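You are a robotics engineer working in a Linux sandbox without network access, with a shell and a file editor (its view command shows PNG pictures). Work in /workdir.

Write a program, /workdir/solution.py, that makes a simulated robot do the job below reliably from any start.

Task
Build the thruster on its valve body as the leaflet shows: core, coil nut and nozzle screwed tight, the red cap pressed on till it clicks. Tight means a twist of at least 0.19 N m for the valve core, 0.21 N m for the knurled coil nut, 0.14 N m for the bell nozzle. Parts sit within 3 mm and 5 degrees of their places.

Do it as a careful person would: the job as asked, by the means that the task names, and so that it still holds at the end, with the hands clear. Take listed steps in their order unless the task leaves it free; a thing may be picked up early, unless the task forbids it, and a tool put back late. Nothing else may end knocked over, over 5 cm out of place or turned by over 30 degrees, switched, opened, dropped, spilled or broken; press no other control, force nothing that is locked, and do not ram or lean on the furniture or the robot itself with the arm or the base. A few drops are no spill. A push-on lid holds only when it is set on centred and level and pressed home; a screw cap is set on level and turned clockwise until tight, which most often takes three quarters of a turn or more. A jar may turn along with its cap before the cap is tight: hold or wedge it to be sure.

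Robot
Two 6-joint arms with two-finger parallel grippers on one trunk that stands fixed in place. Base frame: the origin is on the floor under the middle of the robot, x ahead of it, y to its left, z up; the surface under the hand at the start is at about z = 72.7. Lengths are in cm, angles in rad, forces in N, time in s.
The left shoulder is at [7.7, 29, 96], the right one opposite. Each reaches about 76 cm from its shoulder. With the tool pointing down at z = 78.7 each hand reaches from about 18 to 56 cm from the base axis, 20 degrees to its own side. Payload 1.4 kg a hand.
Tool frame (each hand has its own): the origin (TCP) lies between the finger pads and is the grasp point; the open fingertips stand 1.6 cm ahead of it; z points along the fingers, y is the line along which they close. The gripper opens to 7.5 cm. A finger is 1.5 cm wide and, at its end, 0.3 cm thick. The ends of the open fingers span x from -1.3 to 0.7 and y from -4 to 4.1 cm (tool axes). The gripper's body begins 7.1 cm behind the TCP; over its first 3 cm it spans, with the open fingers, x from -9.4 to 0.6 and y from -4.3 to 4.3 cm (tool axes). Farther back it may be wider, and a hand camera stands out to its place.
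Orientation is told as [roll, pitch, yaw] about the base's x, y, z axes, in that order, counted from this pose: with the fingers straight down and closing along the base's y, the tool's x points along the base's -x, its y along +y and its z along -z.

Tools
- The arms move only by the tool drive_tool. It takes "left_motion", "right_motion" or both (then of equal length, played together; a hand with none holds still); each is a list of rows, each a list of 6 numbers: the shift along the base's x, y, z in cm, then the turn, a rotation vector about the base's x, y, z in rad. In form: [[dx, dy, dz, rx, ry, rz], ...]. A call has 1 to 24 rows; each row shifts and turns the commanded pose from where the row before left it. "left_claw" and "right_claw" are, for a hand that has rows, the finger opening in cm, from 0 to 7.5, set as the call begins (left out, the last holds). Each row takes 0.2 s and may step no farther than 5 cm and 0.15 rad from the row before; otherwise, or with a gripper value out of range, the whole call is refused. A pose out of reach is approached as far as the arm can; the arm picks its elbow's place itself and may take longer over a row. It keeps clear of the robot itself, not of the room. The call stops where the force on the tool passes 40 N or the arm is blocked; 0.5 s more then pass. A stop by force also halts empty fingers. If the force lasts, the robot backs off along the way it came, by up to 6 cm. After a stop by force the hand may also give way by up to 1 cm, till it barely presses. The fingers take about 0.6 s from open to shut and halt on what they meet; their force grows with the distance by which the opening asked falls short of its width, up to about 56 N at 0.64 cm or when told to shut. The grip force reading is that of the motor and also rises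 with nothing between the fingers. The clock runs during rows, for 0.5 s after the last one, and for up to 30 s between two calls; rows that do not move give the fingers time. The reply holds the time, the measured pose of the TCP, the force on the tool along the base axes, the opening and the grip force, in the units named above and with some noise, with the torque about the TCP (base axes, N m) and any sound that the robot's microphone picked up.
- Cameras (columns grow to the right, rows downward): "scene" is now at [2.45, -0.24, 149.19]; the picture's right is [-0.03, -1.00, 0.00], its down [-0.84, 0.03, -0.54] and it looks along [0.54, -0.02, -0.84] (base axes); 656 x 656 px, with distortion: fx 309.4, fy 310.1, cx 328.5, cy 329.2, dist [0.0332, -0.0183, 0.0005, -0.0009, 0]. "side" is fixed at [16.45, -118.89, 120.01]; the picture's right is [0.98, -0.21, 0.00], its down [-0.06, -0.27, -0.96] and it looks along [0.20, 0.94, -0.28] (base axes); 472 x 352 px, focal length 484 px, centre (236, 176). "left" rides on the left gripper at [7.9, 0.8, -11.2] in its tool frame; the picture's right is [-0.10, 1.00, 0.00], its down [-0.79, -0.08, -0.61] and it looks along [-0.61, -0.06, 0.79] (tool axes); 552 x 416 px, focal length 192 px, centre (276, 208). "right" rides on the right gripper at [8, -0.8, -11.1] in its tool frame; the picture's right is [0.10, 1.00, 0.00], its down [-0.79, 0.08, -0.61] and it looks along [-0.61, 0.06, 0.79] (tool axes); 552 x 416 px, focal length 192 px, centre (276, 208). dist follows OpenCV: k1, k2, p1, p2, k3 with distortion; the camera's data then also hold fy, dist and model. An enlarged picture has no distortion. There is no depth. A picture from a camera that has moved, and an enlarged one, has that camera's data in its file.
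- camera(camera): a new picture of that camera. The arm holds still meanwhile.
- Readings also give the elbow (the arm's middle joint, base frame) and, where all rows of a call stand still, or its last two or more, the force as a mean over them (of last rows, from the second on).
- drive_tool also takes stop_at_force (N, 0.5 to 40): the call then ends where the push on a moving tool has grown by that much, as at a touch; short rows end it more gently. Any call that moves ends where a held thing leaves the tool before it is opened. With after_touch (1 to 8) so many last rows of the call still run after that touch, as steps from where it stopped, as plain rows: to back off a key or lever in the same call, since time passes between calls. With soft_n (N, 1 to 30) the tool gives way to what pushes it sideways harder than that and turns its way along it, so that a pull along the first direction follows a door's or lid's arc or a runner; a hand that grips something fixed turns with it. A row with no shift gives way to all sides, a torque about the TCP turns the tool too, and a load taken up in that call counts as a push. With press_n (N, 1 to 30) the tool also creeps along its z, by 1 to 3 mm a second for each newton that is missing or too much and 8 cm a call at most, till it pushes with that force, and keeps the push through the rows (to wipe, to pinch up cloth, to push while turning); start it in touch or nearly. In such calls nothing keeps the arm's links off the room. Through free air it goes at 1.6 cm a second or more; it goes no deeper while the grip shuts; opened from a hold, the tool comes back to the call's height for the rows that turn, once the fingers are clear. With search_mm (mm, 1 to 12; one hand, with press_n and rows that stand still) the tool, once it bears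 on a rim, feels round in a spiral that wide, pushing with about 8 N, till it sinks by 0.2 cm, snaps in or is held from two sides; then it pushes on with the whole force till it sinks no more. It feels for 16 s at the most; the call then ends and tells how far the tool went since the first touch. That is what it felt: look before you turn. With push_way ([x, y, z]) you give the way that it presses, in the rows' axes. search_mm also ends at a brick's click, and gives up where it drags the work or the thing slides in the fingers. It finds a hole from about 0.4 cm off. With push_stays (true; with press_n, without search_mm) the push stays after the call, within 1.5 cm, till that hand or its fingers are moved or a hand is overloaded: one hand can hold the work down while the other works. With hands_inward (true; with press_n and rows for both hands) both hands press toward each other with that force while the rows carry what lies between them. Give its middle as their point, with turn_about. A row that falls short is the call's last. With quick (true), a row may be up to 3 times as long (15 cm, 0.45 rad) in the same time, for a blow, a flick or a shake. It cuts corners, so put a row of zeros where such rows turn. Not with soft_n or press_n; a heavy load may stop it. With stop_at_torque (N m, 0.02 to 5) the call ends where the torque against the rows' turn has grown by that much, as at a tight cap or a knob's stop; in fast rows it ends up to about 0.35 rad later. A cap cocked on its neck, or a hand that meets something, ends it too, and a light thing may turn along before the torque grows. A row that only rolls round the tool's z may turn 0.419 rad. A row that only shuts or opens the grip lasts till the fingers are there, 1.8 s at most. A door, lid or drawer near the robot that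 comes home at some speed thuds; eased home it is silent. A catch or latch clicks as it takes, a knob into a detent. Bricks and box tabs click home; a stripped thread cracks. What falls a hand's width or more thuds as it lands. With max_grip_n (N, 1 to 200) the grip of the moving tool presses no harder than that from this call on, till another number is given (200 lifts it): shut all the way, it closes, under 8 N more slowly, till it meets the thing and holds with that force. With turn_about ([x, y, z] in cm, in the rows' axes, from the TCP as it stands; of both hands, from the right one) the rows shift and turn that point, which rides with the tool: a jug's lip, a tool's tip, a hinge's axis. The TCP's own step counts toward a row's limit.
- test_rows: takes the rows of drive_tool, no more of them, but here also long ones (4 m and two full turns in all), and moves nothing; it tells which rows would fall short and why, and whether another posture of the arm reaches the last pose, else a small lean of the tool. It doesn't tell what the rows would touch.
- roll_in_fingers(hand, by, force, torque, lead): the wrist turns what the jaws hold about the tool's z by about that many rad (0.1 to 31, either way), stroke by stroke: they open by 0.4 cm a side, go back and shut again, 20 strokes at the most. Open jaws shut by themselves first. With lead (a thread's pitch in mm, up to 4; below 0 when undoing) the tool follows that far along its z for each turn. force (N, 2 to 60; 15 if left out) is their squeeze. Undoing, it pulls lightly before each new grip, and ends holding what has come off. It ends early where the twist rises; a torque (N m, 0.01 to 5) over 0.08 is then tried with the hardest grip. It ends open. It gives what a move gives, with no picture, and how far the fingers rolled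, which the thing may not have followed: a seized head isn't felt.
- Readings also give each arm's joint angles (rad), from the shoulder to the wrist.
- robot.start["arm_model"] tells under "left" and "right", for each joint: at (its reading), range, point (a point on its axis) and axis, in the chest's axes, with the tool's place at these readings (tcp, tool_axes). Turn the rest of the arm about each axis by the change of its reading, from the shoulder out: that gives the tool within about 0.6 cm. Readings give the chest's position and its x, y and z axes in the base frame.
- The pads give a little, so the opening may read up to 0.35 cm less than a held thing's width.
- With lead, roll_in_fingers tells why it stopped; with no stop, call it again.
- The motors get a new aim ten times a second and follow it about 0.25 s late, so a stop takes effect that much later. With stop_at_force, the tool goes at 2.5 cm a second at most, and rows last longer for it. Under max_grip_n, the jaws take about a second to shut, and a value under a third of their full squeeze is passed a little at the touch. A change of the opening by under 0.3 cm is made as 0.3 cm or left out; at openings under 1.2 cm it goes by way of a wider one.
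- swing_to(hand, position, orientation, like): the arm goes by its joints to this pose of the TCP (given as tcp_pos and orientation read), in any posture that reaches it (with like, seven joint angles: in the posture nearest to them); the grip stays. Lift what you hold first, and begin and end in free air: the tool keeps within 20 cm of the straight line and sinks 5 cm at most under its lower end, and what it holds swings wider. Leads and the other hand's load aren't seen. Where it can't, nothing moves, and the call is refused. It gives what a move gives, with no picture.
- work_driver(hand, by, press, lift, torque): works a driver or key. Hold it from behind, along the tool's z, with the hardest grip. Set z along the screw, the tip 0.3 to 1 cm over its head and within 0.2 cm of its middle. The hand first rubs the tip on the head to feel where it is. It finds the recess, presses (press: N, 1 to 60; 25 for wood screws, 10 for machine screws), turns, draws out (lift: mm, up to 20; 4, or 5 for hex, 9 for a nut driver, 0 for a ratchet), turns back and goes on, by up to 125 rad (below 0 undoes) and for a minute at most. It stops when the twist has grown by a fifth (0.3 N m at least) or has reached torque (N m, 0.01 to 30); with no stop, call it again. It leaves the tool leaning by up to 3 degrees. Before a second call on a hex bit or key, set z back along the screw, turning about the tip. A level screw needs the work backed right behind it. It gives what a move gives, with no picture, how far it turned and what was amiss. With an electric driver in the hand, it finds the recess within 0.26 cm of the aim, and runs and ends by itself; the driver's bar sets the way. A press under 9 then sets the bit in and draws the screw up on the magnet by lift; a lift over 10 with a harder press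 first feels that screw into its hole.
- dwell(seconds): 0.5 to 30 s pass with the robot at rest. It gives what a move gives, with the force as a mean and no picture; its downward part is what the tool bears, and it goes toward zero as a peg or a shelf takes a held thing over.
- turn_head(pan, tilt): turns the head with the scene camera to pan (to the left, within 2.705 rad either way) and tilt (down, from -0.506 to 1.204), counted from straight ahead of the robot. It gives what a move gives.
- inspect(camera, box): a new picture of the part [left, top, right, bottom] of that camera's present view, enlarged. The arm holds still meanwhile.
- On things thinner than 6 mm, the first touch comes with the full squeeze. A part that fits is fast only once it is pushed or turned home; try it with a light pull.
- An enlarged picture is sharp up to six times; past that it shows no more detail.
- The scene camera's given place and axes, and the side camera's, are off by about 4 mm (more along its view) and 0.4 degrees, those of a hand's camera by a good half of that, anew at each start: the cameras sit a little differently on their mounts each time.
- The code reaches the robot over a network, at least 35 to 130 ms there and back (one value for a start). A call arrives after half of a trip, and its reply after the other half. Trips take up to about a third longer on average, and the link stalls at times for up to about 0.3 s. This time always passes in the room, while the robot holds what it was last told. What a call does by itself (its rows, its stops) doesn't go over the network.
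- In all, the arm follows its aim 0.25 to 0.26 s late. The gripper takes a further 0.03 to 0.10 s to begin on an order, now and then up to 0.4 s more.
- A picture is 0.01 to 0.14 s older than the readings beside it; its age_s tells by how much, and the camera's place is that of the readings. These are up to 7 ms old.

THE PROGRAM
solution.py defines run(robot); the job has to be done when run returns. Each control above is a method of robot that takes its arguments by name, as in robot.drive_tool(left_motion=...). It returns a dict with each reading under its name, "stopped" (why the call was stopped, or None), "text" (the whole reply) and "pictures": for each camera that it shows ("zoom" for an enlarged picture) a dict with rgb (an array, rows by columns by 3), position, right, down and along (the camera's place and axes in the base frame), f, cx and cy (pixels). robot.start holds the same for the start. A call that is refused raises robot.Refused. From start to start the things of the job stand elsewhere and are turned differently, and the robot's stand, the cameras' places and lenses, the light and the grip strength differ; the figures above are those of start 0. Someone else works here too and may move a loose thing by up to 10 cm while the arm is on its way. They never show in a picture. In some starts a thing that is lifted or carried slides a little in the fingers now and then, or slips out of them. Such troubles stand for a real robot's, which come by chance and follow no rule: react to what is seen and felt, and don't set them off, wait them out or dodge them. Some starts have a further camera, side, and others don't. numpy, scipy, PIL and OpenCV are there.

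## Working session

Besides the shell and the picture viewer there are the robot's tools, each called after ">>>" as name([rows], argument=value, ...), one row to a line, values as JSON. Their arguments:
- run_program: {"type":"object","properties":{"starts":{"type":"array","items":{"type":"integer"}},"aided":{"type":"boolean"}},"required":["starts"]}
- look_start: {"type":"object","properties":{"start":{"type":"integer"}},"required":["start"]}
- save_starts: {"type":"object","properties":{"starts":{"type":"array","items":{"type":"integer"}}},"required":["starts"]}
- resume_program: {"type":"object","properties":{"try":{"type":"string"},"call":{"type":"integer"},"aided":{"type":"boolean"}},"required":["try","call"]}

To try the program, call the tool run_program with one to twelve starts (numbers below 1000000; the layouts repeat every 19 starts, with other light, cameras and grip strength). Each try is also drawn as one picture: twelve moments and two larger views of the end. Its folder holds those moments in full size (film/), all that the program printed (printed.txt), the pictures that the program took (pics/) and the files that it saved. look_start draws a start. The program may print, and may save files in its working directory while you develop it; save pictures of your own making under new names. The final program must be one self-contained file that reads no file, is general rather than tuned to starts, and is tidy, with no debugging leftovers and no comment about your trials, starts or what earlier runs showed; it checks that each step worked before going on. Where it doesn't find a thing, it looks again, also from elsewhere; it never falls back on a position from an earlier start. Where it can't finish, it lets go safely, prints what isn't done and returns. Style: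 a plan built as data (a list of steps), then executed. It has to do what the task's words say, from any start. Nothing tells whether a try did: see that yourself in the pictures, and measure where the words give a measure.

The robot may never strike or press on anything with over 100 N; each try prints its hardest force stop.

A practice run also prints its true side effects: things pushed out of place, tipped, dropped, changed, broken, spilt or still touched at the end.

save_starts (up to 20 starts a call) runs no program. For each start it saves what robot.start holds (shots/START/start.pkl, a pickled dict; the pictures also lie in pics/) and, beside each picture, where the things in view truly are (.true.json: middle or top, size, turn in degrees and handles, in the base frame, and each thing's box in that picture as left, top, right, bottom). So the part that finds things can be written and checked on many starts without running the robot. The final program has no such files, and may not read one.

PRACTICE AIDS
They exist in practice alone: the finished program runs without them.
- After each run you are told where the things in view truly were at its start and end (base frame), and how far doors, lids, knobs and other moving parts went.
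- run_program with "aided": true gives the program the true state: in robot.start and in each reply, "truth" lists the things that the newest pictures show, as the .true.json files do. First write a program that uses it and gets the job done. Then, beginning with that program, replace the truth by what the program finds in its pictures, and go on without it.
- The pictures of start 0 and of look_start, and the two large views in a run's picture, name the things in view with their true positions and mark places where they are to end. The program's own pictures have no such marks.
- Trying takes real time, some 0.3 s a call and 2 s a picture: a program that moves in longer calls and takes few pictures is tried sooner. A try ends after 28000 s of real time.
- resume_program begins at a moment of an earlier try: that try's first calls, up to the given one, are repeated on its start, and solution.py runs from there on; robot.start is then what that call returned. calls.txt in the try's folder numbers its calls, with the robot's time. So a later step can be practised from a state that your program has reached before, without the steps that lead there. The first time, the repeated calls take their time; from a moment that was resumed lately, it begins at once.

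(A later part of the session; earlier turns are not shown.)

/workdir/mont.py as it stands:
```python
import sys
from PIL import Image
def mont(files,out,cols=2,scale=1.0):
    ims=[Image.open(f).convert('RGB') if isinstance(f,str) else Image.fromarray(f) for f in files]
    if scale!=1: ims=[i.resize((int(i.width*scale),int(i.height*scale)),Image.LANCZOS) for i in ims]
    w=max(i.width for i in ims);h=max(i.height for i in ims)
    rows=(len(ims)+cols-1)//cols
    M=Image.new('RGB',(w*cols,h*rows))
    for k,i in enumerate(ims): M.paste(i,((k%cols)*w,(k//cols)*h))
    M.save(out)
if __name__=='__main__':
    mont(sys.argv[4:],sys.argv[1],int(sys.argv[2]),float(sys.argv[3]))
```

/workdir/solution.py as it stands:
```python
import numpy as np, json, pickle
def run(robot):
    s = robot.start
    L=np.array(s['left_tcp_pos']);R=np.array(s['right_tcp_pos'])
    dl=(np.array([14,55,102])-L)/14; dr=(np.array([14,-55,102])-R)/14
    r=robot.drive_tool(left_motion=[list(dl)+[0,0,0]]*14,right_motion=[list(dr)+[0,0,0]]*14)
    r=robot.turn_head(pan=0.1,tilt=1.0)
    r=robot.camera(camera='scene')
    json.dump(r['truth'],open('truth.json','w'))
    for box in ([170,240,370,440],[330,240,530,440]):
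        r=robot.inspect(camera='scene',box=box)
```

>>> run_program(starts=[12,13,14,15,16,17,18], aided=true)

```text
start 12: the program ran to its end; ended at 5 s after 5 calls; force stops 0; side effects: none; picture: runs/004_start12/film.png
truly, at the start (base frame, cm): sintered gas filter middle [43.4, -13.8, 74.0], turned -35.0 degrees; solenoid coil middle [53.5, 40.3, 74.1], turned -49.0 degrees; coil shield middle [45.0, -2.6, 73.6], turned 51.0 degrees; valve core middle [55.6, -7.3, 74.8], turned 171.0 degrees; knurled coil nut middle [51.8, -29.8, 73.4], turned -34.0 degrees; bell nozzle middle [37.9, 48.1, 74.3], turned 126.0 degrees; nozzle dust cap middle [34.5, 24.9, 73.5], turned 135.0 degrees; mirror segment middle [44.0, -52.0, 73.5], turned -96.0 degrees; mirror segment middle [52.5, -52.0, 73.5], turned -76.0 degrees
truly, at the end (base frame, cm): sintered gas filter middle [43.4, -13.8, 74.0], turned -35.0 degrees; solenoid coil middle [53.5, 40.3, 74.1], turned -49.0 degrees; coil shield middle [45.0, -2.6, 73.6], turned 51.0 degrees; valve core middle [55.6, -7.3, 74.8], turned 171.0 degrees; knurled coil nut middle [51.8, -29.8, 73.4], turned -34.0 degrees; bell nozzle middle [37.9, 48.1, 74.3], turned 126.0 degrees; nozzle dust cap middle [34.5, 24.9, 73.5], turned 135.0 degrees; mirror segment middle [44.0, -52.0, 73.5], turned -96.0 degrees; mirror segment middle [44.0, -61.0, 73.5], turned -70.0 degrees

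start 13: the program ran to its end; ended at 5 s after 5 calls; force stops 0; side effects: none; picture: runs/004_start13/film.png
truly, at the start (base frame, cm): sintered gas filter middle [52.1, -11.6, 74.0], turned 147.0 degrees; solenoid coil middle [46.2, 15.2, 74.1], turned 133.0 degrees; coil shield middle [34.5, 8.4, 73.6], turned -98.0 degrees; valve core middle [64.5, -13.8, 74.8], turned 36.0 degrees; knurled coil nut middle [45.4, -18.3, 73.4], turned 69.0 degrees; bell nozzle middle [40.2, -2.1, 74.3], turned 148.0 degrees; nozzle dust cap middle [45.4, 25.5, 73.5], turned 62.0 degrees; mirror segment middle [39.0, -62.0, 73.5], turned -96.0 degrees; mirror segment middle [47.5, -62.0, 73.5], turned -76.0 degrees; mirror segment middle [39.0, -71.0, 73.5], turned -70.0 degrees; leaflet middle [69.9, 13.9, 86.0], turned -95.0 degrees; mirror segment middle [47.5, -71.0, 73.5], turned -87.0 degrees
truly, at the end (base frame, cm): sintered gas filter middle [52.1, -11.6, 74.0], turned 147.0 degrees; solenoid coil middle [46.2, 15.2, 74.1], turned 133.0 degrees; coil shield middle [34.5, 8.4, 73.6], turned -98.0 degrees; valve core middle [64.5, -13.8, 74.8], turned 36.0 degrees; knurled coil nut middle [45.4, -18.3, 73.4], turned 69.0 degrees; bell nozzle middle [40.2, -2.1, 74.3], turned 148.0 degrees; nozzle dust cap middle [45.4, 25.5, 73.5], turned 62.0 degrees; mirror segment middle [39.0, -62.0, 73.5], turned -96.0 degrees; mirror segment middle [39.0, -71.0, 73.5], turned -70.0 degrees; mirror segment middle [47.5, -62.0, 73.5], turned -76.0 degrees

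start 14: the program ran to its end; ended at 5 s after 5 calls; force stops 0; side effects: none; picture: runs/004_start14/film.png
truly, at the start (base frame, cm): sintered gas filter middle [52.5, -7.5, 74.0], turned -120.0 degrees; solenoid coil middle [40.5, 15.5, 74.1], turned -128.0 degrees; coil shield middle [38.5, -27.0, 73.6], turned -155.0 degrees; valve core middle [33.0, 3.8, 74.8], turned 99.0 degrees; knurled coil nut middle [23.5, 13.2, 73.4], turned 87.0 degrees; bell nozzle middle [40.5, -10.0, 74.3], turned -119.0 degrees; nozzle dust cap middle [35.1, 25.2, 73.5], turned 174.0 degrees; leaflet middle [61.9, 19.6, 86.0], turned -83.0 degrees
truly, at the end (base frame, cm): sintered gas filter middle [52.5, -7.5, 74.0], turned -120.0 degrees; solenoid coil middle [40.5, 15.5, 74.1], turned -128.0 degrees; coil shield middle [38.5, -27.0, 73.6], turned -155.0 degrees; valve core middle [33.0, 3.8, 74.8], turned 99.0 degrees; knurled coil nut middle [23.5, 13.2, 73.4], turned 87.0 degrees; bell nozzle middle [40.5, -10.0, 74.3], turned -119.0 degrees; nozzle dust cap middle [35.1, 25.2, 73.5], turned 174.0 degrees; mirror segment middle [34.0, -57.0, 73.5], turned -96.0 degrees; mirror segment middle [34.0, -66.0, 73.5], turned -70.0 degrees; mirror segment middle [42.5, -57.0, 73.5], turned -76.0 degrees; mirror segment middle [42.5, -66.0, 73.5], turned -87.0 degrees

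start 15: the program ran to its end; ended at 5 s after 5 calls; force stops 0; side effects: none; picture: runs/004_start15/film.png
truly, at the start (base frame, cm): sintered gas filter middle [48.1, 40.5, 74.0], turned 130.0 degrees; solenoid coil middle [56.5, 27.6, 74.1], turned -108.0 degrees; coil shield middle [45.2, -3.7, 73.6], turned -88.0 degrees; valve core middle [41.5, 10.6, 74.3], turned 24.0 degrees; knurled coil nut middle [50.6, 18.8, 73.4], turned 138.0 degrees; bell nozzle middle [32.7, -0.7, 74.3], turned 77.0 degrees; nozzle dust cap middle [52.6, 47.9, 73.5], turned -83.0 degrees
truly, at the end (base frame, cm): sintered gas filter middle [48.1, 40.5, 74.0], turned 130.0 degrees; solenoid coil middle [56.5, 27.6, 74.1], turned -108.0 degrees; coil shield middle [45.2, -3.7, 73.6], turned -88.0 degrees; valve core middle [41.5, 10.6, 74.3], turned 24.0 degrees; knurled coil nut middle [50.6, 18.8, 73.4], turned 138.0 degrees; bell nozzle middle [32.7, -0.7, 74.3], turned 77.0 degrees; nozzle dust cap middle [52.6, 47.9, 73.5], turned -83.0 degrees; mirror segment middle [44.0, -52.0, 73.5], turned -96.0 degrees; mirror segment middle [44.0, -61.0, 73.5], turned -70.0 degrees

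start 16: the program ran to its end; ended at 5 s after 5 calls; force stops 0; side effects: none; picture: runs/004_start16/film.png
truly, at the start (base frame, cm): sintered gas filter middle [35.3, 10.0, 74.0], turned -151.0 degrees; solenoid coil middle [40.6, 4.1, 74.1], turned -22.0 degrees; coil shield middle [48.2, -29.9, 73.6], turned -114.0 degrees; valve core middle [28.8, -7.2, 74.8], turned -104.0 degrees; knurled coil nut middle [38.8, -31.2, 73.4], turned -90.0 degrees; bell nozzle middle [52.7, 14.9, 74.3], turned 114.0 degrees; nozzle dust cap middle [45.9, -15.8, 73.5], turned 93.0 degrees; mirror segment middle [39.0, -67.0, 73.5], turned -96.0 degrees
truly, at the end (base frame, cm): sintered gas filter middle [35.3, 10.0, 74.0], turned -151.0 degrees; solenoid coil middle [40.6, 4.1, 74.1], turned -22.0 degrees; coil shield middle [48.2, -29.9, 73.6], turned -114.0 degrees; valve core middle [28.8, -7.2, 74.8], turned -104.0 degrees; knurled coil nut middle [38.8, -31.2, 73.4], turned -90.0 degrees; bell nozzle middle [52.7, 14.9, 74.3], turned 114.0 degrees; nozzle dust cap middle [45.9, -15.8, 73.5], turned 93.0 degrees; mirror segment middle [39.0, -67.0, 73.5], turned -96.0 degrees; mirror segment middle [39.0, -76.0, 73.5], turned -70.0 degrees

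start 17: the program ran to its end; ended at 5 s after 5 calls; force stops 0; side effects: none; picture: runs/004_start17/film.png
truly, at the start (base frame, cm): sintered gas filter middle [40.9, 11.0, 74.0], turned 72.0 degrees; solenoid coil middle [48.1, 38.1, 74.1], turned -49.0 degrees; coil shield middle [46.2, -20.5, 73.6], turned 63.0 degrees; valve core middle [59.9, -28.5, 74.8], turned 178.0 degrees; knurled coil nut middle [39.5, 5.6, 73.4], turned 78.0 degrees; bell nozzle middle [30.4, 8.1, 74.3], turned -153.0 degrees; nozzle dust cap middle [39.9, 25.1, 73.5], turned -165.0 degrees; mirror segment middle [39.0, -57.0, 73.5], turned -96.0 degrees; mirror segment middle [47.5, -57.0, 73.5], turned -76.0 degrees; mirror segment middle [39.0, -66.0, 73.5], turned -70.0 degrees; mirror segment middle [47.5, -66.0, 73.5], turned -87.0 degrees
truly, at the end (base frame, cm): sintered gas filter middle [40.9, 11.0, 74.0], turned 72.0 degrees; solenoid coil middle [48.1, 38.1, 74.1], turned -49.0 degrees; coil shield middle [46.2, -20.5, 73.6], turned 63.0 degrees; valve core middle [59.9, -28.5, 74.8], turned 178.0 degrees; knurled coil nut middle [39.5, 5.6, 73.4], turned 78.0 degrees; bell nozzle middle [30.4, 8.1, 74.3], turned -153.0 degrees; nozzle dust cap middle [39.9, 25.1, 73.5], turned -165.0 degrees; mirror segment middle [39.0, -57.0, 73.5], turned -96.0 degrees; mirror segment middle [39.0, -66.0, 73.5], turned -70.0 degrees; mirror segment middle [47.5, -57.0, 73.5], turned -76.0 degrees; mirror segment middle [47.5, -66.0, 73.5], turned -87.0 degrees

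start 18: the program ran to its end; ended at 5 s after 5 calls; force stops 0; side effects: none; picture: runs/004_start18/film.png
truly, at the start (base frame, cm): sintered gas filter middle [48.0, -11.7, 74.0], turned 57.0 degrees; solenoid coil middle [40.8, 11.5, 74.1], turned 151.0 degrees; coil shield middle [26.4, -20.9, 73.6], turned -37.0 degrees; valve core middle [36.8, 3.8, 74.8], turned 170.0 degrees; knurled coil nut middle [37.7, -8.5, 73.4], turned 43.0 degrees; bell nozzle middle [50.9, 14.8, 74.3], turned 88.0 degrees; nozzle dust cap middle [35.6, 25.5, 73.5], turned -168.0 degrees; leaflet middle [71.2, 14.7, 86.0], turned -95.0 degrees
truly, at the end (base frame, cm): sintered gas filter middle [48.0, -11.7, 74.0], turned 57.0 degrees; solenoid coil middle [40.8, 11.5, 74.1], turned 151.0 degrees; coil shield middle [26.4, -20.9, 73.6], turned -37.0 degrees; valve core middle [36.8, 3.8, 74.8], turned 170.0 degrees; knurled coil nut middle [37.7, -8.5, 73.4], turned 43.0 degrees; bell nozzle middle [50.9, 14.8, 74.3], turned 88.0 degrees; nozzle dust cap middle [35.6, 25.5, 73.5], turned -168.0 degrees; mirror segment middle [39.0, -62.0, 73.5], turned -96.0 degrees; mirror segment middle [39.0, -71.0, 73.5], turned -70.0 degrees; mirror segment middle [47.5, -62.0, 73.5], turned -76.0 degrees
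```

```bash
cd /workdir; python3 -c "
from PIL import Image
import numpy as np,glob
from mont import mont
ims=[]
for i in range(19):
    d=glob.glob(f'runs/00[34]_start{i}/pics')[0]
    im=np.array(Image.open(d+'/003_scene.png').convert('RGB'))
    ims.append(im[200:440,180:540])
mont(ims[:10],'v/a.png',3,1.25);mont(ims[10:],'v/b.png',3,1.25)
"
```

```text
(no output)
```

View /workdir/v/a.png

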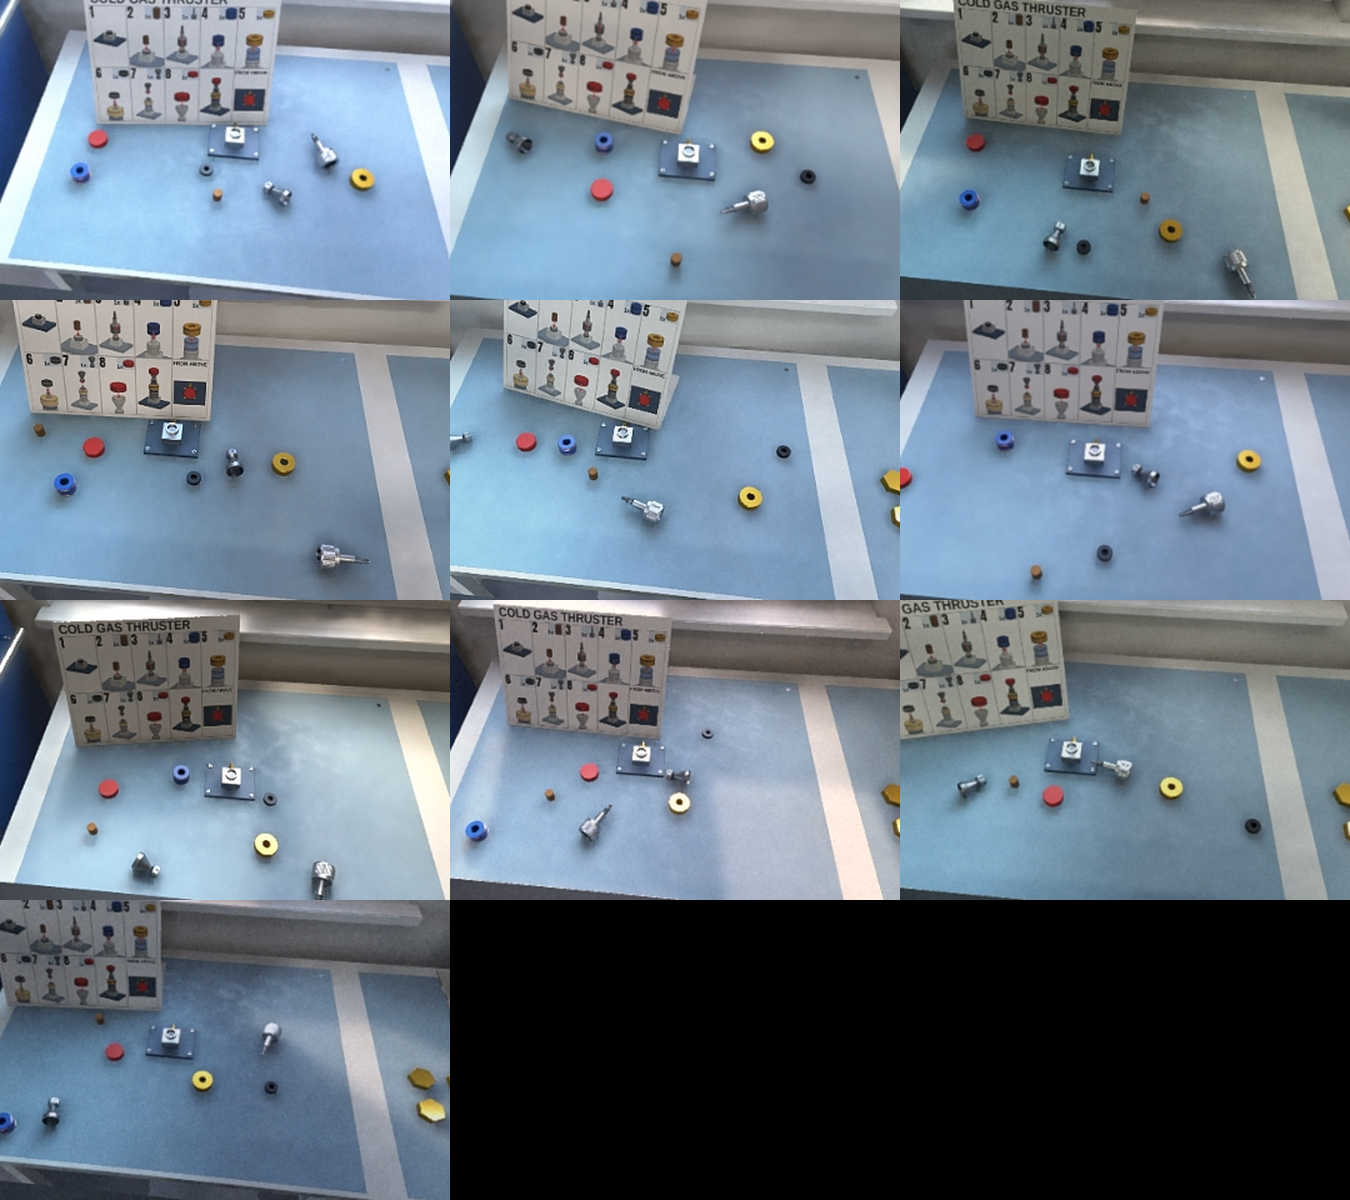

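View /workdir/v/b.png

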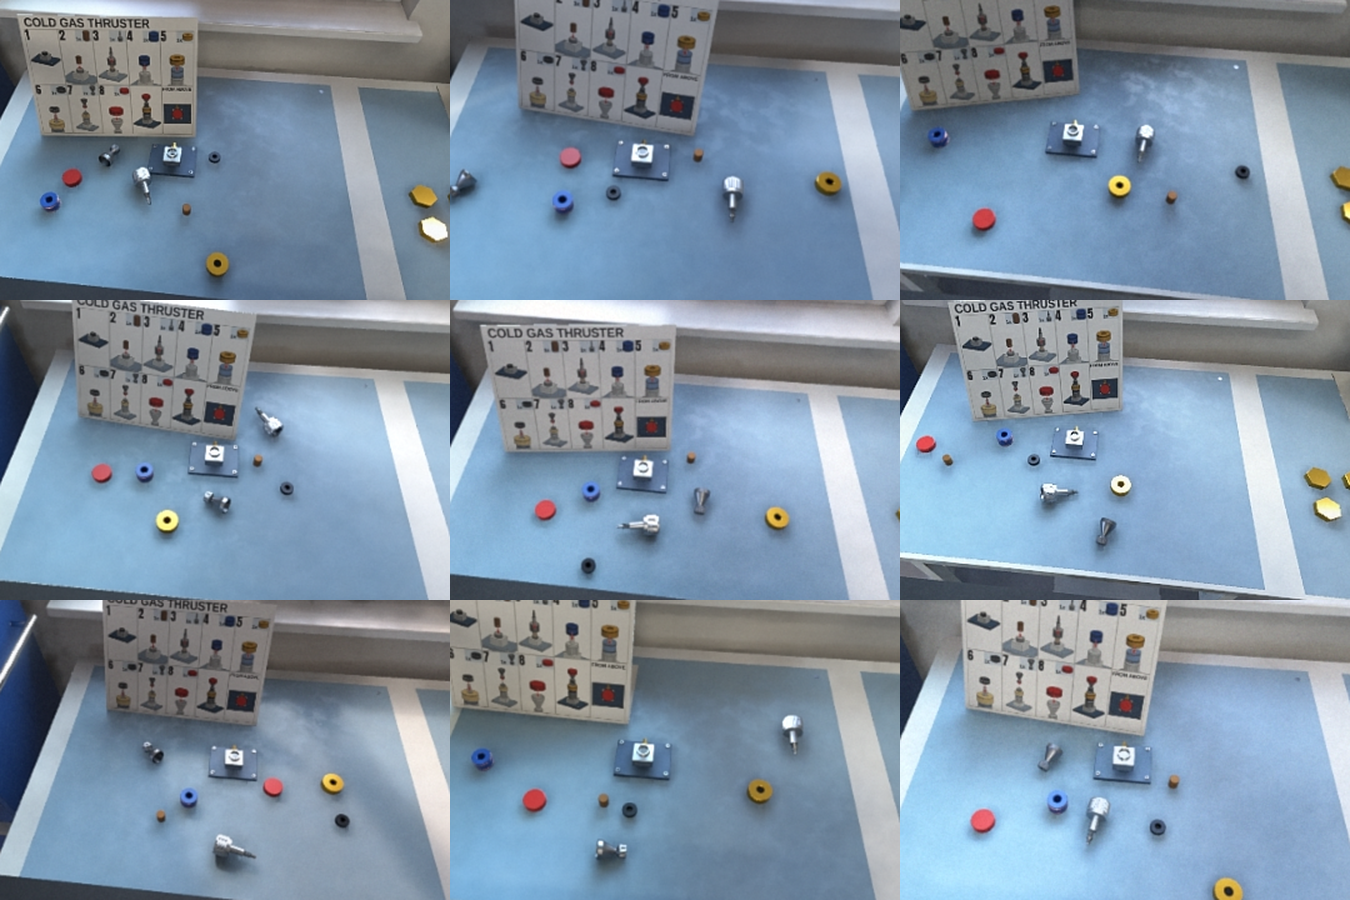

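```bash
cd /workdir; cat > kin.py <<'EOF'
import numpy as np, pickle
from scipy.spatial.transform import Rotation as Rot
def rv(v): return Rot.from_rotvec(v).as_matrix()
R0=np.diag([-1.,1,-1])
def ori2R(o): return Rot.from_euler('xyz',o).as_matrix()@R0
def R2ori(R): return Rot.from_matrix(R@R0.T).as_euler('xyz')
class Arm:
    def __init__(s,m):
        k=[0,1,3,4,5,6]
        s.at=np.array(m['at'])[k]; s.rng=np.array(m['range'])[k]
        s.pt=np.array(m['point'])[k]+[0,0,96]; s.ax=np.array(m['axis'])[k]
        s.ax/=np.linalg.norm(s.ax,axis=1)[:,None]
        s.tcp=np.array(m['tcp'])+[0,0,96]; s.R=np.array(m['tool_axes']).T
    def fk(s,q,full=False):
        R=np.eye(3);t=np.zeros(3);P=[];A=[]
        for i in range(6):
            P.append(R@s.pt[i]+t);A.append(R@s.ax[i])
            Ri=rv(s.ax[i]*(q[i]-s.at[i]))
            t=t+R@(s.pt[i]-Ri@s.pt[i]);R=R@Ri
        if full: return R@s.tcp+t,R@s.R,np.array(P),np.array(A)
        return R@s.tcp+t,R@s.R
    def ik(s,p,R,q0=None,it=60):
        q=np.array(s.at if q0 is None else q0,float)
        for _ in range(it):
            x,M,P,A=s.fk(q,True)
            e=np.r_[p-x,20*Rot.from_matrix(R@M.T).as_rotvec()]
            if np.linalg.norm(e)<1e-3:break
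            J=np.vstack([np.cross(A,x-P).T,20*A.T])
            dq=J.T@np.linalg.solve(J@J.T+1*np.eye(6),e)
            dq*=min(1,0.4/np.abs(dq).max())
            q=np.clip(q+dq,s.rng[:,0],s.rng[:,1])
        return q,np.linalg.norm(e)
EOF
python3 -c "
from PIL import Image
import numpy as np,glob,json,cv2,pickle
from kin import *
pos=[(234,134),(688,152),(1089,166),(172,430),(623,432),(1094,451),(231,773),(641,751),(1072,748),(170,1036)]
pos2=[(172,153),(642,151),(1072,130),(214,452),(643,466),(1074,436),(233,756),(643,749),(1123,754)]
for i,(u,v) in enumerate(pos+pos2):
    u=(u%450)/1.25+180;v=(v%300)/1.25+200
    d=glob.glob(f'runs/00[34]_start{i}/pics')[0]
    c=json.load(open(d+'/003_scene.json'))
    r=np.array(c['along'])+(u-c['cx'])/c['f']*np.array(c['right'])+(v-c['cy'])/c['fy']*np.array(c['down'])
    p=np.array(c['position']);p=p+r*(77.5-p[2])/r[2]
    print(i,p.round(1),'L',np.hypot(p[0]-6,p[1]-30).round(1),'R',np.hypot(p[0]-6,p[1]+30).round(1))
s=pickle.load(open('shots/0/start.pkl','rb'))
a=Arm(s['arm_model']['right'])
print(a.fk(a.at), ori2R(s['right_orientation']))
for q in ([0,0,np.pi/2,np.pi/2,np.pi/2,0],[0,0,0,0,np.pi/2,0],[0,0,np.pi/2,0,np.pi/2,0],[0,np.pi/2,0,0,np.pi/2,0]):
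    print(q);print(*[np.round(x,2) for x in a.fk(q,True)],sep='\n')
"
```

```text
0 [56.7 -5.2 77.5] L 61.7 R 56.5
1 [51.4 -5.3 77.5] L 57.5 R 51.7
2 [46.8  4.3 77.5] L 48.3 R 53.3
3 [56.2  8.9 77.5] L 54.4 R 63.5
4 [55.9  8.9 77.5] L 54.2 R 63.3
5 [50.9  3.7 77.5] L 52.0 R 56.1
6 [46.  -5.7 77.5] L 53.6 R 46.8
7 [51.6  4.3 77.5] L 52.3 R 57.0
8 [51.6  8.9 77.5] L 50.3 R 59.9
9 [54.9  9.9 77.5] L 52.9 R 63.1
10 [50.5  8.9 77.5] L 49.2 R 59.1
11 [51.   4.2 77.5] L 51.9 R 56.5
12 [56.3  9.3 77.5] L 54.4 R 63.8
13 [51.3 -1.2 77.5] L 55.0 R 53.7
14 [47.1  3.5 77.5] L 48.9 R 53.0
15 [55.4  8.9 77.5] L 53.7 R 62.9
16 [51.  -6.  77.5] L 57.7 R 51.0
17 [51.2  4.  77.5] L 52.1 R 56.5
18 [50.9 -2.2 77.5] L 55.3 R 52.8
(array([ 31.05, -11.98,  95.88]), array([[-0.9999, -0.0157,  0.0061],
       [-0.0155,  0.9996,  0.0242],
       [-0.0065,  0.0241, -0.9997]])) [[-0.99984751 -0.01616267  0.00661308]
 [-0.01599893  0.99958137  0.02410659]
 [-0.00699994  0.02399711 -0.99968752]]
[0, 0, 1.5707963267948966, 1.5707963267948966, 1.5707963267948966, 0]
[ 28.11 -30.   104.37]
[[-1.  0.  0.]
 [ 0.  1. -0.]
 [-0. -0. -1.]]
[[  6.   -30.    91.91]
 [  8.   -30.    96.  ]
 [  8.   -30.   122.4 ]
 [ 32.5  -30.   128.4 ]
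 [ 36.46 -30.   121.  ]
 [ 32.51 -30.   117.48]]
[[ 0.  0.  1.]
 [ 0.  1.  0.]
 [ 0.  1.  0.]
 [ 0.  1. -0.]
 [-1.  0. -0.]
 [ 0. -0. -1.]]
[0, 0, 0, 0, 1.5707963267948966, 0]
[  6.4  -30.   170.93]
[[ 1.  0. -0.]
 [-0.  1. -0.]
 [ 0.  0.  1.]]
[[  6.   -30.    91.91]
 [  8.   -30.    96.  ]
 [  8.   -30.   122.4 ]
 [  2.01 -30.   146.9 ]
 [ -1.95 -30.   154.3 ]
 [  2.   -30.   157.83]]
[[ 0.  0.  1.]
 [ 0.  1.  0.]
 [ 0.  1.  0.]
 [ 0.  1. -0.]
 [ 1. -0.  0.]
 [-0. -0.  1.]]
[0, 0, 1.5707963267948966, 0, 1.5707963267948966, 0]
[ 56.53 -30.01 124.  ]
[[ 0.  0.  1.]
 [ 0.  1. -0.]
 [-1.  0.  0.]]
[[  6.   -30.    91.91]
 [  8.   -30.    96.  ]
 [  8.   -30.   122.4 ]
 [ 32.5  -30.   128.4 ]
 [ 39.9  -30.   132.36]
 [ 43.42 -30.01 128.4 ]]
[[ 0.  0.  1.]
 [ 0.  1.  0.]
 [ 0.  1.  0.]
 [ 0.  1. -0.]
 [ 0. -0. -1.]
 [ 1. -0.  0.]]
[0, 1.5707963267948966, 0, 0, 1.5707963267948966, 0]
[ 82.93 -30.01  97.6 ]
[[ 0.  0.  1.]
 [ 0.  1. -0.]
 [-1.  0.  0.]]
[[  6.   -30.    91.91]
 [  8.   -30.    96.  ]
 [ 34.4  -30.    96.  ]
 [ 58.9  -30.   101.99]
 [ 66.3  -30.   105.95]
 [ 69.82 -30.01 102.  ]]
[[ 0.  0.  1.]
 [ 0.  1.  0.]
 [ 0.  1. -0.]
 [ 0.  1. -0.]
 [ 0. -0. -1.]
 [ 1. -0.  0.]]
```

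```bash
cd /workdir; cat > explib.py <<'EOF'
import numpy as np, pickle, time
from scipy.spatial.transform import Rotation as Rot
def rv(v): return Rot.from_rotvec(v).as_matrix()
def lg(R): return Rot.from_matrix(R).as_rotvec()
R0=np.diag([-1.,1,-1])
def ori2R(o): return Rot.from_euler('xyz',o).as_matrix()@R0
def att(az,tilt): return rv([0,0,np.radians(az)])@rv([0,-np.radians(tilt),0])@R0
LOG=[]
class Ex:
    def __init__(s,robot):
        s.r=robot; s.last=robot.start
        s.cmd={h:[np.array(s.last[h+'_tcp_pos']),ori2R(s.last[h+'_orientation'])] for h in ('left','right')}
        LOG.append(('start',{},{k:v for k,v in robot.start.items() if k!='pictures'},None))
    def call(s,name,**kw):
        t=time.time()
        r=getattr(s.r,name)(**kw)
        if 'left_tcp_pos' in r: s.last=r
        d={k:v for k,v in r.items() if k!='pictures'}
        d['cams']={c:{k:v for k,v in p.items() if k!='rgb'} for c,p in r['pictures'].items()}
        d['wall']=time.time()-t
        LOG.append((name,kw,d,{h:[c[0].copy(),c[1].copy()] for h,c in s.cmd.items()}))
        return r
    def pose(s,h): return np.array(s.last[h+'_tcp_pos']),ori2R(s.last[h+'_orientation'])
    def move(s,h,p,R=None,step=2.5,astep=0.1,rest=0,**kw):
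        p=np.array(p,float);p0,Q=s.cmd[h]
        if R is None:R=Q
        w=lg(R@Q.T);n=int(max(1,np.ceil(np.linalg.norm(p-p0)/step),np.ceil(np.linalg.norm(w)/astep)))
        rows=[list(map(float,np.r_[(p-p0)/n,w/n]))]*n+[[0]*6]*rest
        s.cmd[h]=[p,R]
        for i in range(0,len(rows),24):
            r=s.call('drive_tool',**{h+'_motion':rows[i:i+24]},**kw)
            if r['stopped']: print('stopped',r['stopped']);break
        return r
    def zoomat(s,cam,u,v,w):
        return s.call('inspect',camera=cam,box=[int(u-w/2),int(v-w*.377),int(u+w/2),int(v+w*.377)])
    def save(s): pickle.dump(LOG,open('log.pkl','wb'))
EOF
cat > e1.py <<'EOF'
def run(robot):
    e=Ex(robot)
    e.move('left',[30,35,98],att(0,0))
    for name,p in dict(body=(56.7,-5.2,77),filt=(41.8,-2.9,74),nut=(48.3,0,73.4),noz=(43.6,-15.6,74.3),core=(56,-26,74.8),shield=(49.2,-34.7,73.6)).items():
        az=np.degrees(np.arctan2(p[1]+30,p[0]-6))
        R=att(az,25)
        e.move('right',np.array(p)+[0,0,12]-3*R[:,2],R)
        e.move('right',np.array(p)+[0,0,4.5]-1*R[:,2],R)
        r=e.call('camera',camera='right')
        e.zoomat('right',276,150,180)
        e.move('right',np.array(p)+[0,0,12]-3*R[:,2],R)
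    e.move('right',[38,-8,92],att(0,0))
    e.move('left',[30,20,100],att(-90,30))
    e.call('camera',camera='left')
    e.call('inspect',camera='side',box=[120,0,330,160])
    e.call('inspect',camera='scene',box=[280,200,440,360])
    e.save()
EOF
cat explib.py e1.py > solution.py
```

```text
(no output)
```

>>> run_program(starts=[0])

```text
start 0: the program ran to its end; ended at 41 s after 36 calls; force stops 0; side effects: none; picture: runs/005_start0/film.png
truly, at the start (base frame, cm): sintered gas filter middle [41.8, -2.9, 74.0], turned -90.0 degrees; solenoid coil middle [44.2, 27.9, 74.1], turned -119.0 degrees; coil shield middle [49.2, -34.7, 73.6], turned 83.0 degrees; valve core middle [56.0, -26.0, 74.8], turned 23.0 degrees; knurled coil nut middle [48.3, 0.0, 73.4], turned 86.0 degrees; bell nozzle middle [43.6, -15.6, 74.3], turned 139.0 degrees; nozzle dust cap middle [54.2, 26.4, 73.5], turned 47.0 degrees; leaflet middle [70.6, 7.8, 86.0], turned -85.0 degrees
truly, at the end (base frame, cm): sintered gas filter middle [41.8, -2.9, 74.0], turned -90.0 degrees; solenoid coil middle [44.2, 27.9, 74.1], turned -119.0 degrees; coil shield middle [49.2, -34.7, 73.6], turned 83.0 degrees; valve core middle [56.0, -26.0, 74.8], turned 23.0 degrees; knurled coil nut middle [48.3, 0.0, 73.4], turned 86.0 degrees; bell nozzle middle [43.6, -15.6, 74.3], turned 139.0 degrees; nozzle dust cap middle [54.2, 26.4, 73.5], turned 47.0 degrees; leaflet middle [70.6, 7.8, 86.0], turned -85.0 degrees
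```

```bash
cd /workdir; ls runs/005_start0/pics/*.png
```

```text
runs/005_start0/pics/000_left.png
runs/005_start0/pics/000_right.png
runs/005_start0/pics/000_scene.png
runs/005_start0/pics/000_side.png
runs/005_start0/pics/005_right.png
runs/005_start0/pics/006_zoom.png
runs/005_start0/pics/011_right.png
runs/005_start0/pics/012_zoom.png
runs/005_start0/pics/017_right.png
runs/005_start0/pics/018_zoom.png
runs/005_start0/pics/023_right.png
runs/005_start0/pics/024_zoom.png
runs/005_start0/pics/029_right.png
runs/005_start0/pics/030_zoom.png
runs/005_start0/pics/034_right.png
runs/005_start0/pics/035_zoom.png
runs/005_start0/pics/041_left.png
runs/005_start0/pics/042_zoom.png
runs/005_start0/pics/043_zoom.png
```

```bash
cd /workdir; P=runs/005_start0/pics; python3 mont.py v/a.png 3 0.9 $P/005_right.png $P/006_zoom.png $P/012_zoom.png $P/018_zoom.png $P/024_zoom.png $P/030_zoom.png $P/035_zoom.png $P/041_left.png $P/042_zoom.png; python3 -c "
import pickle
L=pickle.load(open('runs/005_start0/log.pkl','rb'))
for n,kw,d,c in L[1:]:
    print(n,round(d['wall'],2),d.get('time_s'),d.get('right_tcp_pos'),c['right'][0].round(2) if n=='drive_tool' else '')
print(L[1][2].keys()); print(L[5][2].keys())
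"
```

```text
drive_tool 3.27 2.4 [31.05, -11.98, 95.88] [ 31.04 -12.    95.88]
drive_tool 2.4 5.3 [55.95, -5.2, 92.61] [55.56 -5.76 91.72]
drive_tool 2.0 6.8 [55.68, -5.32, 82.67] [56.32 -5.39 82.41]
camera 1.09 None None 
inspect 0.64 None None 
drive_tool 1.19 8.5 [56.43, -4.99, 92.57] [55.56 -5.76 91.72]
drive_tool 1.65 10.6 [40.62, -4.22, 87.83] [40.79 -3.67 88.72]
drive_tool 2.04 12.0 [41.49, -3.47, 80.28] [41.46 -3.16 79.41]
camera 0.84 None None 
inspect 0.68 None None 
drive_tool 1.8 14.0 [41.27, -3.68, 87.38] [40.79 -3.67 88.72]
drive_tool 1.16 15.3 [47.37, -0.1, 88.75] [47.27 -0.73 88.12]
drive_tool 1.31 16.7 [47.56, 0.06, 80.0] [47.96 -0.24 78.81]
camera 1.38 None None 
inspect 0.55 None None 
drive_tool 1.64 18.4 [47.35, -0.17, 86.62] [47.27 -0.73 88.12]
drive_tool 2.22 20.5 [41.98, -16.09, 88.19] [ 42.42 -16.05  89.02]
drive_tool 1.68 22.1 [43.32, -15.54, 80.53] [ 43.21 -15.75  79.71]
camera 1.5 None None 
inspect 0.6 None None 
drive_tool 1.8 23.9 [42.73, -15.81, 87.95] [ 42.42 -16.05  89.02]
drive_tool 2.0 25.9 [55.16, -25.93, 90.35] [ 54.74 -26.1   89.52]
drive_tool 1.4 27.3 [55.37, -25.94, 81.38] [ 55.58 -26.03  80.21]
camera 1.47 None None 
inspect 0.69 None None 
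drive_tool 1.51 29.1 [55.14, -25.92, 88.02] [ 54.74 -26.1   89.52]
drive_tool 1.27 30.7 [47.4, -34.23, 87.15] [ 47.94 -34.56  88.32]
drive_tool 1.04 32.2 [48.63, -34.42, 79.83] [ 48.78 -34.65  79.01]
camera 1.02 None None 
inspect 0.63 None None 
drive_tool 1.84 33.9 [48.23, -34.36, 87.04] [ 47.94 -34.56  88.32]
drive_tool 2.24 36.9 [38.72, -8.25, 92.26] [38. -8. 92.]
drive_tool 3.46 41.0 [38.37, -8.35, 92.28] [38. -8. 92.]
camera 1.6 None None 
inspect 0.82 None None 
inspect 1.29 None None 
dict_keys(['stopped', 'text', 'time_s', 'left_tcp_pos', 'left_orientation', 'left_ft_force', 'left_torque', 'left_finger_gap', 'left_grasp_force', 'left_joint angles', 'left_elbow', 'right_tcp_pos', 'right_orientation', 'right_ft_force', 'right_torque', 'right_finger_gap', 'right_grasp_force', 'right_joint angles', 'right_elbow', "left joints allow a turn about the tool's z of", 'chest position', 'chest axes', 'head pan, tilt', 'cams', 'wall'])
dict_keys(['stopped', 'text', '3.07 times; it has an f, cx and cy of its own', 'cams', 'wall'])
```

View /workdir/v/a.png

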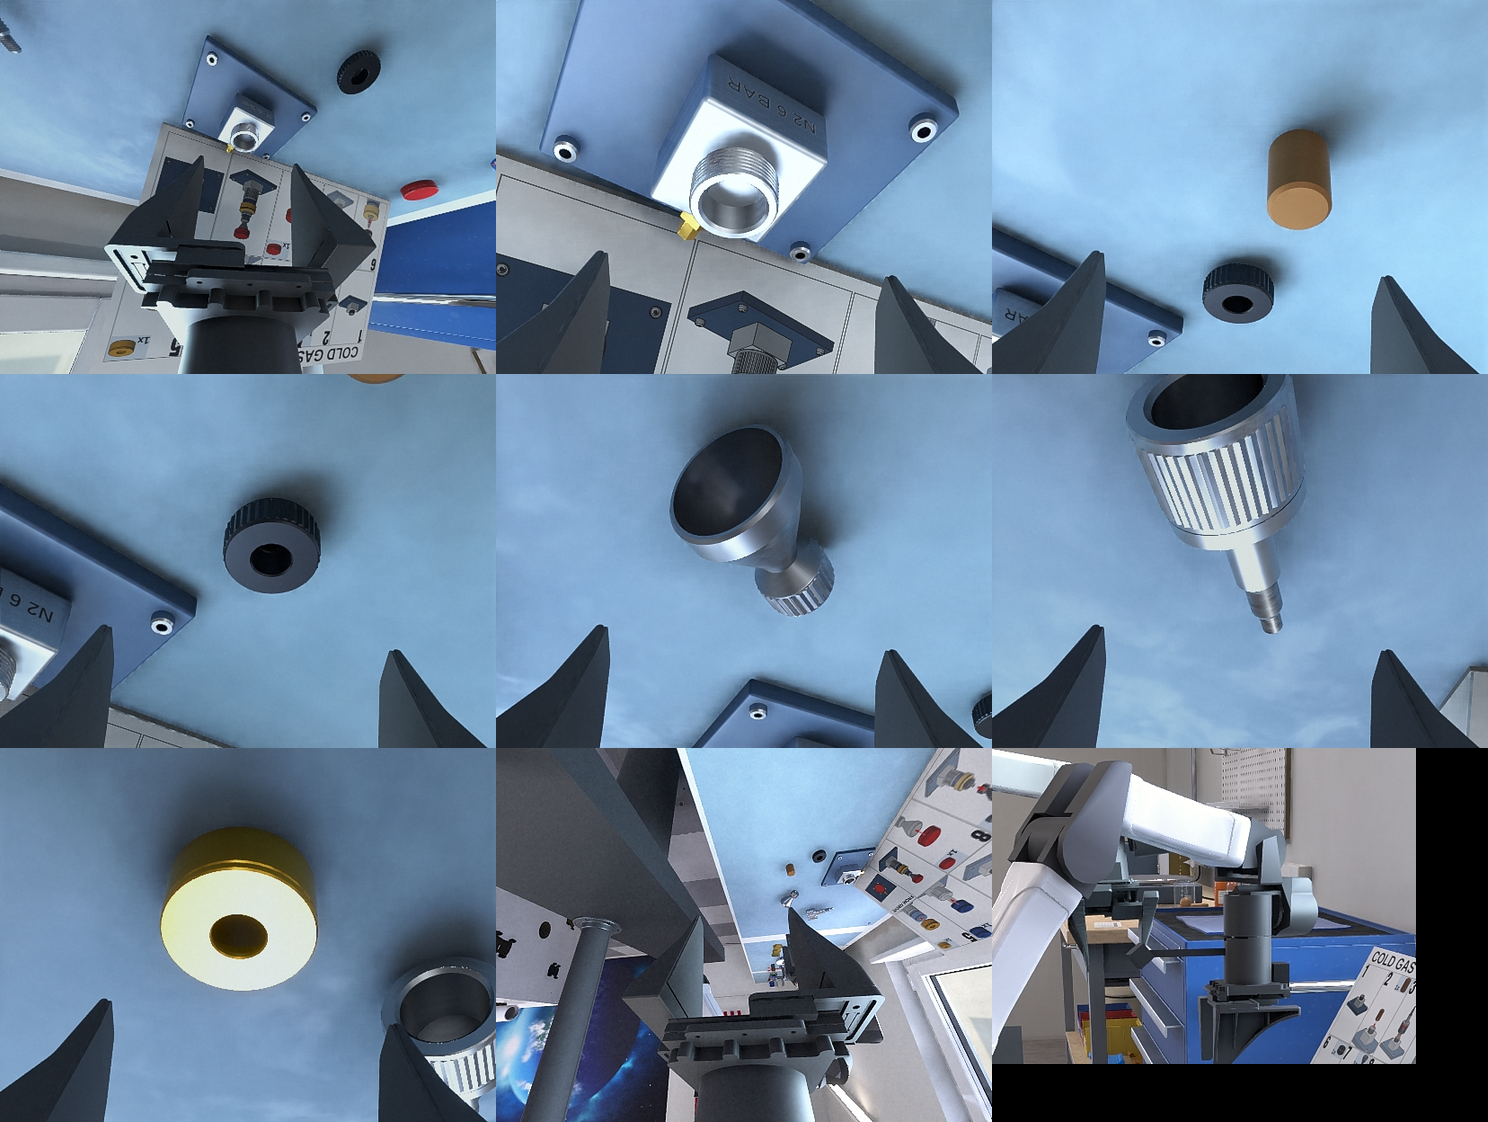

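```bash
cd /workdir; P=runs/005_start0/pics; python3 -c "
from PIL import Image
a=Image.open('$P/042_zoom.png').resize((944,704),Image.LANCZOS);b=Image.open('$P/043_zoom.png')
M=Image.new('RGB',(1600,704));M.paste(a,(0,0));M.paste(b,(944,0));M.save('v/a.png')"; cat $P/042_zoom.json
```

```text
{"position": [16.45, -118.89, 120.01], "right": [0.9776, -0.2106, 0.0], "down": [-0.0592, -0.2747, -0.9597], "along": [0.2021, 0.9382, -0.281], "f": 1063.8, "cx": 260.2, "cy": 387.2, "age_s": 0.094}
```

View /workdir/v/a.png

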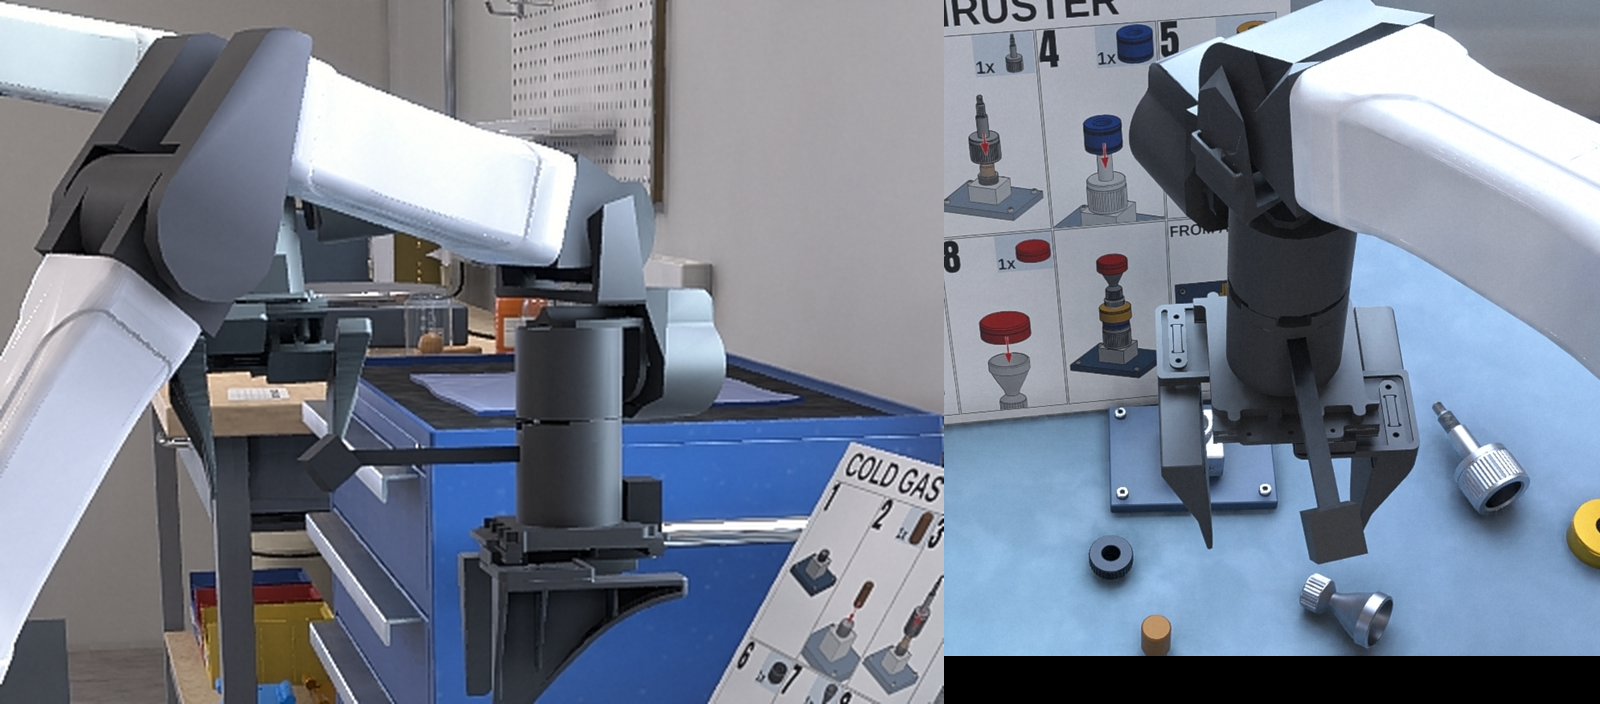

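```bash
cd /workdir; sed -n '/^class Arm/,$p' kin.py >> explib.py; cat > e2.py <<'EOF'
def run(robot):
    e=Ex(robot)
    A={h:Arm(robot.start['arm_model'][h]) for h in ('left','right')}
    e.move('left',[45,25,88],att(0,30))
    e.move('right',[50,-8,88],att(26,30))
    q={h:A[h].ik(*e.cmd[h])[0] for h in A}
    def go(dq,n=1,rest=0):
        kw={}
        for h in A:
            rows=[]
            for i in range(n):
                q[h]=q[h]+dq/n
                p,R=A[h].fk(q[h]);p0,Q=e.cmd[h]
                rows.append(list(map(float,np.r_[p-p0,lg(R@Q.T)])));e.cmd[h]=[p,R]
            kw[h+'_motion']=rows+[[0]*6]*rest
        return e.call('drive_tool',**kw)
    st=np.array([.004,-.005,.005,-.006,.006,.006])
    for k in range(10):go(st)
    for k in range(18):go(-st)
    e.call('dwell',seconds=1);e.call('dwell',seconds=2);e.call('dwell',seconds=2)
    for k in range(14):go(st)
    rng=np.random.default_rng(0)
    tot=np.zeros(6)
    for k in range(24):
        t=rng.uniform(-1,1,6)*[.06,.05,.05,.08,.08,.1]
        go(t-tot,n=[2,4,8][k%3],rest=0);tot=t
        if k%4==0:e.call('dwell',seconds=0.5)
    e.save()
EOF
cat explib.py e2.py > solution.py
```

```text
(no output)
```

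>>> run_program(starts=[0,6], aided=true)

```text
start 0: the program ran to its end; ended at 93 s after 77 calls; force stops 0; side effects: none; picture: runs/006_start0/film.png
truly, at the start (base frame, cm): sintered gas filter middle [41.8, -2.9, 74.0], turned -90.0 degrees; solenoid coil middle [44.2, 27.9, 74.1], turned -119.0 degrees; coil shield middle [49.2, -34.7, 73.6], turned 83.0 degrees; valve core middle [56.0, -26.0, 74.8], turned 23.0 degrees; knurled coil nut middle [48.3, 0.0, 73.4], turned 86.0 degrees; bell nozzle middle [43.6, -15.6, 74.3], turned 139.0 degrees; nozzle dust cap middle [54.2, 26.4, 73.5], turned 47.0 degrees; leaflet middle [70.6, 7.8, 86.0], turned -85.0 degrees
truly, at the end (base frame, cm): sintered gas filter middle [41.8, -2.9, 74.0], turned -90.0 degrees; solenoid coil middle [44.2, 27.9, 74.1], turned -119.0 degrees; coil shield middle [49.2, -34.7, 73.6], turned 83.0 degrees; valve core middle [56.0, -26.0, 74.8], turned 23.0 degrees; knurled coil nut middle [48.3, 0.0, 73.4], turned 86.0 degrees; bell nozzle middle [43.6, -15.6, 74.3], turned 139.0 degrees; nozzle dust cap middle [54.2, 26.4, 73.5], turned 47.0 degrees; leaflet middle [70.6, 7.8, 86.0], turned -85.0 degrees

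start 6: the program ran to its end; ended at 94 s after 77 calls; force stops 0; side effects: none; picture: runs/006_start6/film.png
truly, at the start (base frame, cm): sintered gas filter middle [31.6, 24.3, 74.0], turned -96.0 degrees; solenoid coil middle [47.3, 5.9, 74.1], turned 91.0 degrees; coil shield middle [31.5, -14.1, 73.6], turned 53.0 degrees; valve core middle [23.4, -24.6, 74.8], turned 164.0 degrees; knurled coil nut middle [43.0, -15.5, 73.4], turned -129.0 degrees; bell nozzle middle [24.4, 10.8, 74.3], turned 178.0 degrees; nozzle dust cap middle [42.2, 23.0, 73.5], turned 97.0 degrees
truly, at the end (base frame, cm): sintered gas filter middle [31.6, 24.3, 74.0], turned -96.0 degrees; solenoid coil middle [47.3, 5.9, 74.1], turned 91.0 degrees; coil shield middle [31.5, -14.1, 73.6], turned 53.0 degrees; valve core middle [23.4, -24.6, 74.8], turned 164.0 degrees; knurled coil nut middle [43.0, -15.5, 73.4], turned -129.0 degrees; bell nozzle middle [24.4, 10.8, 74.3], turned 178.0 degrees; nozzle dust cap middle [42.2, 23.0, 73.5], turned 97.0 degrees; leaflet middle [66.7, 15.0, 86.0], turned -81.0 degrees
```

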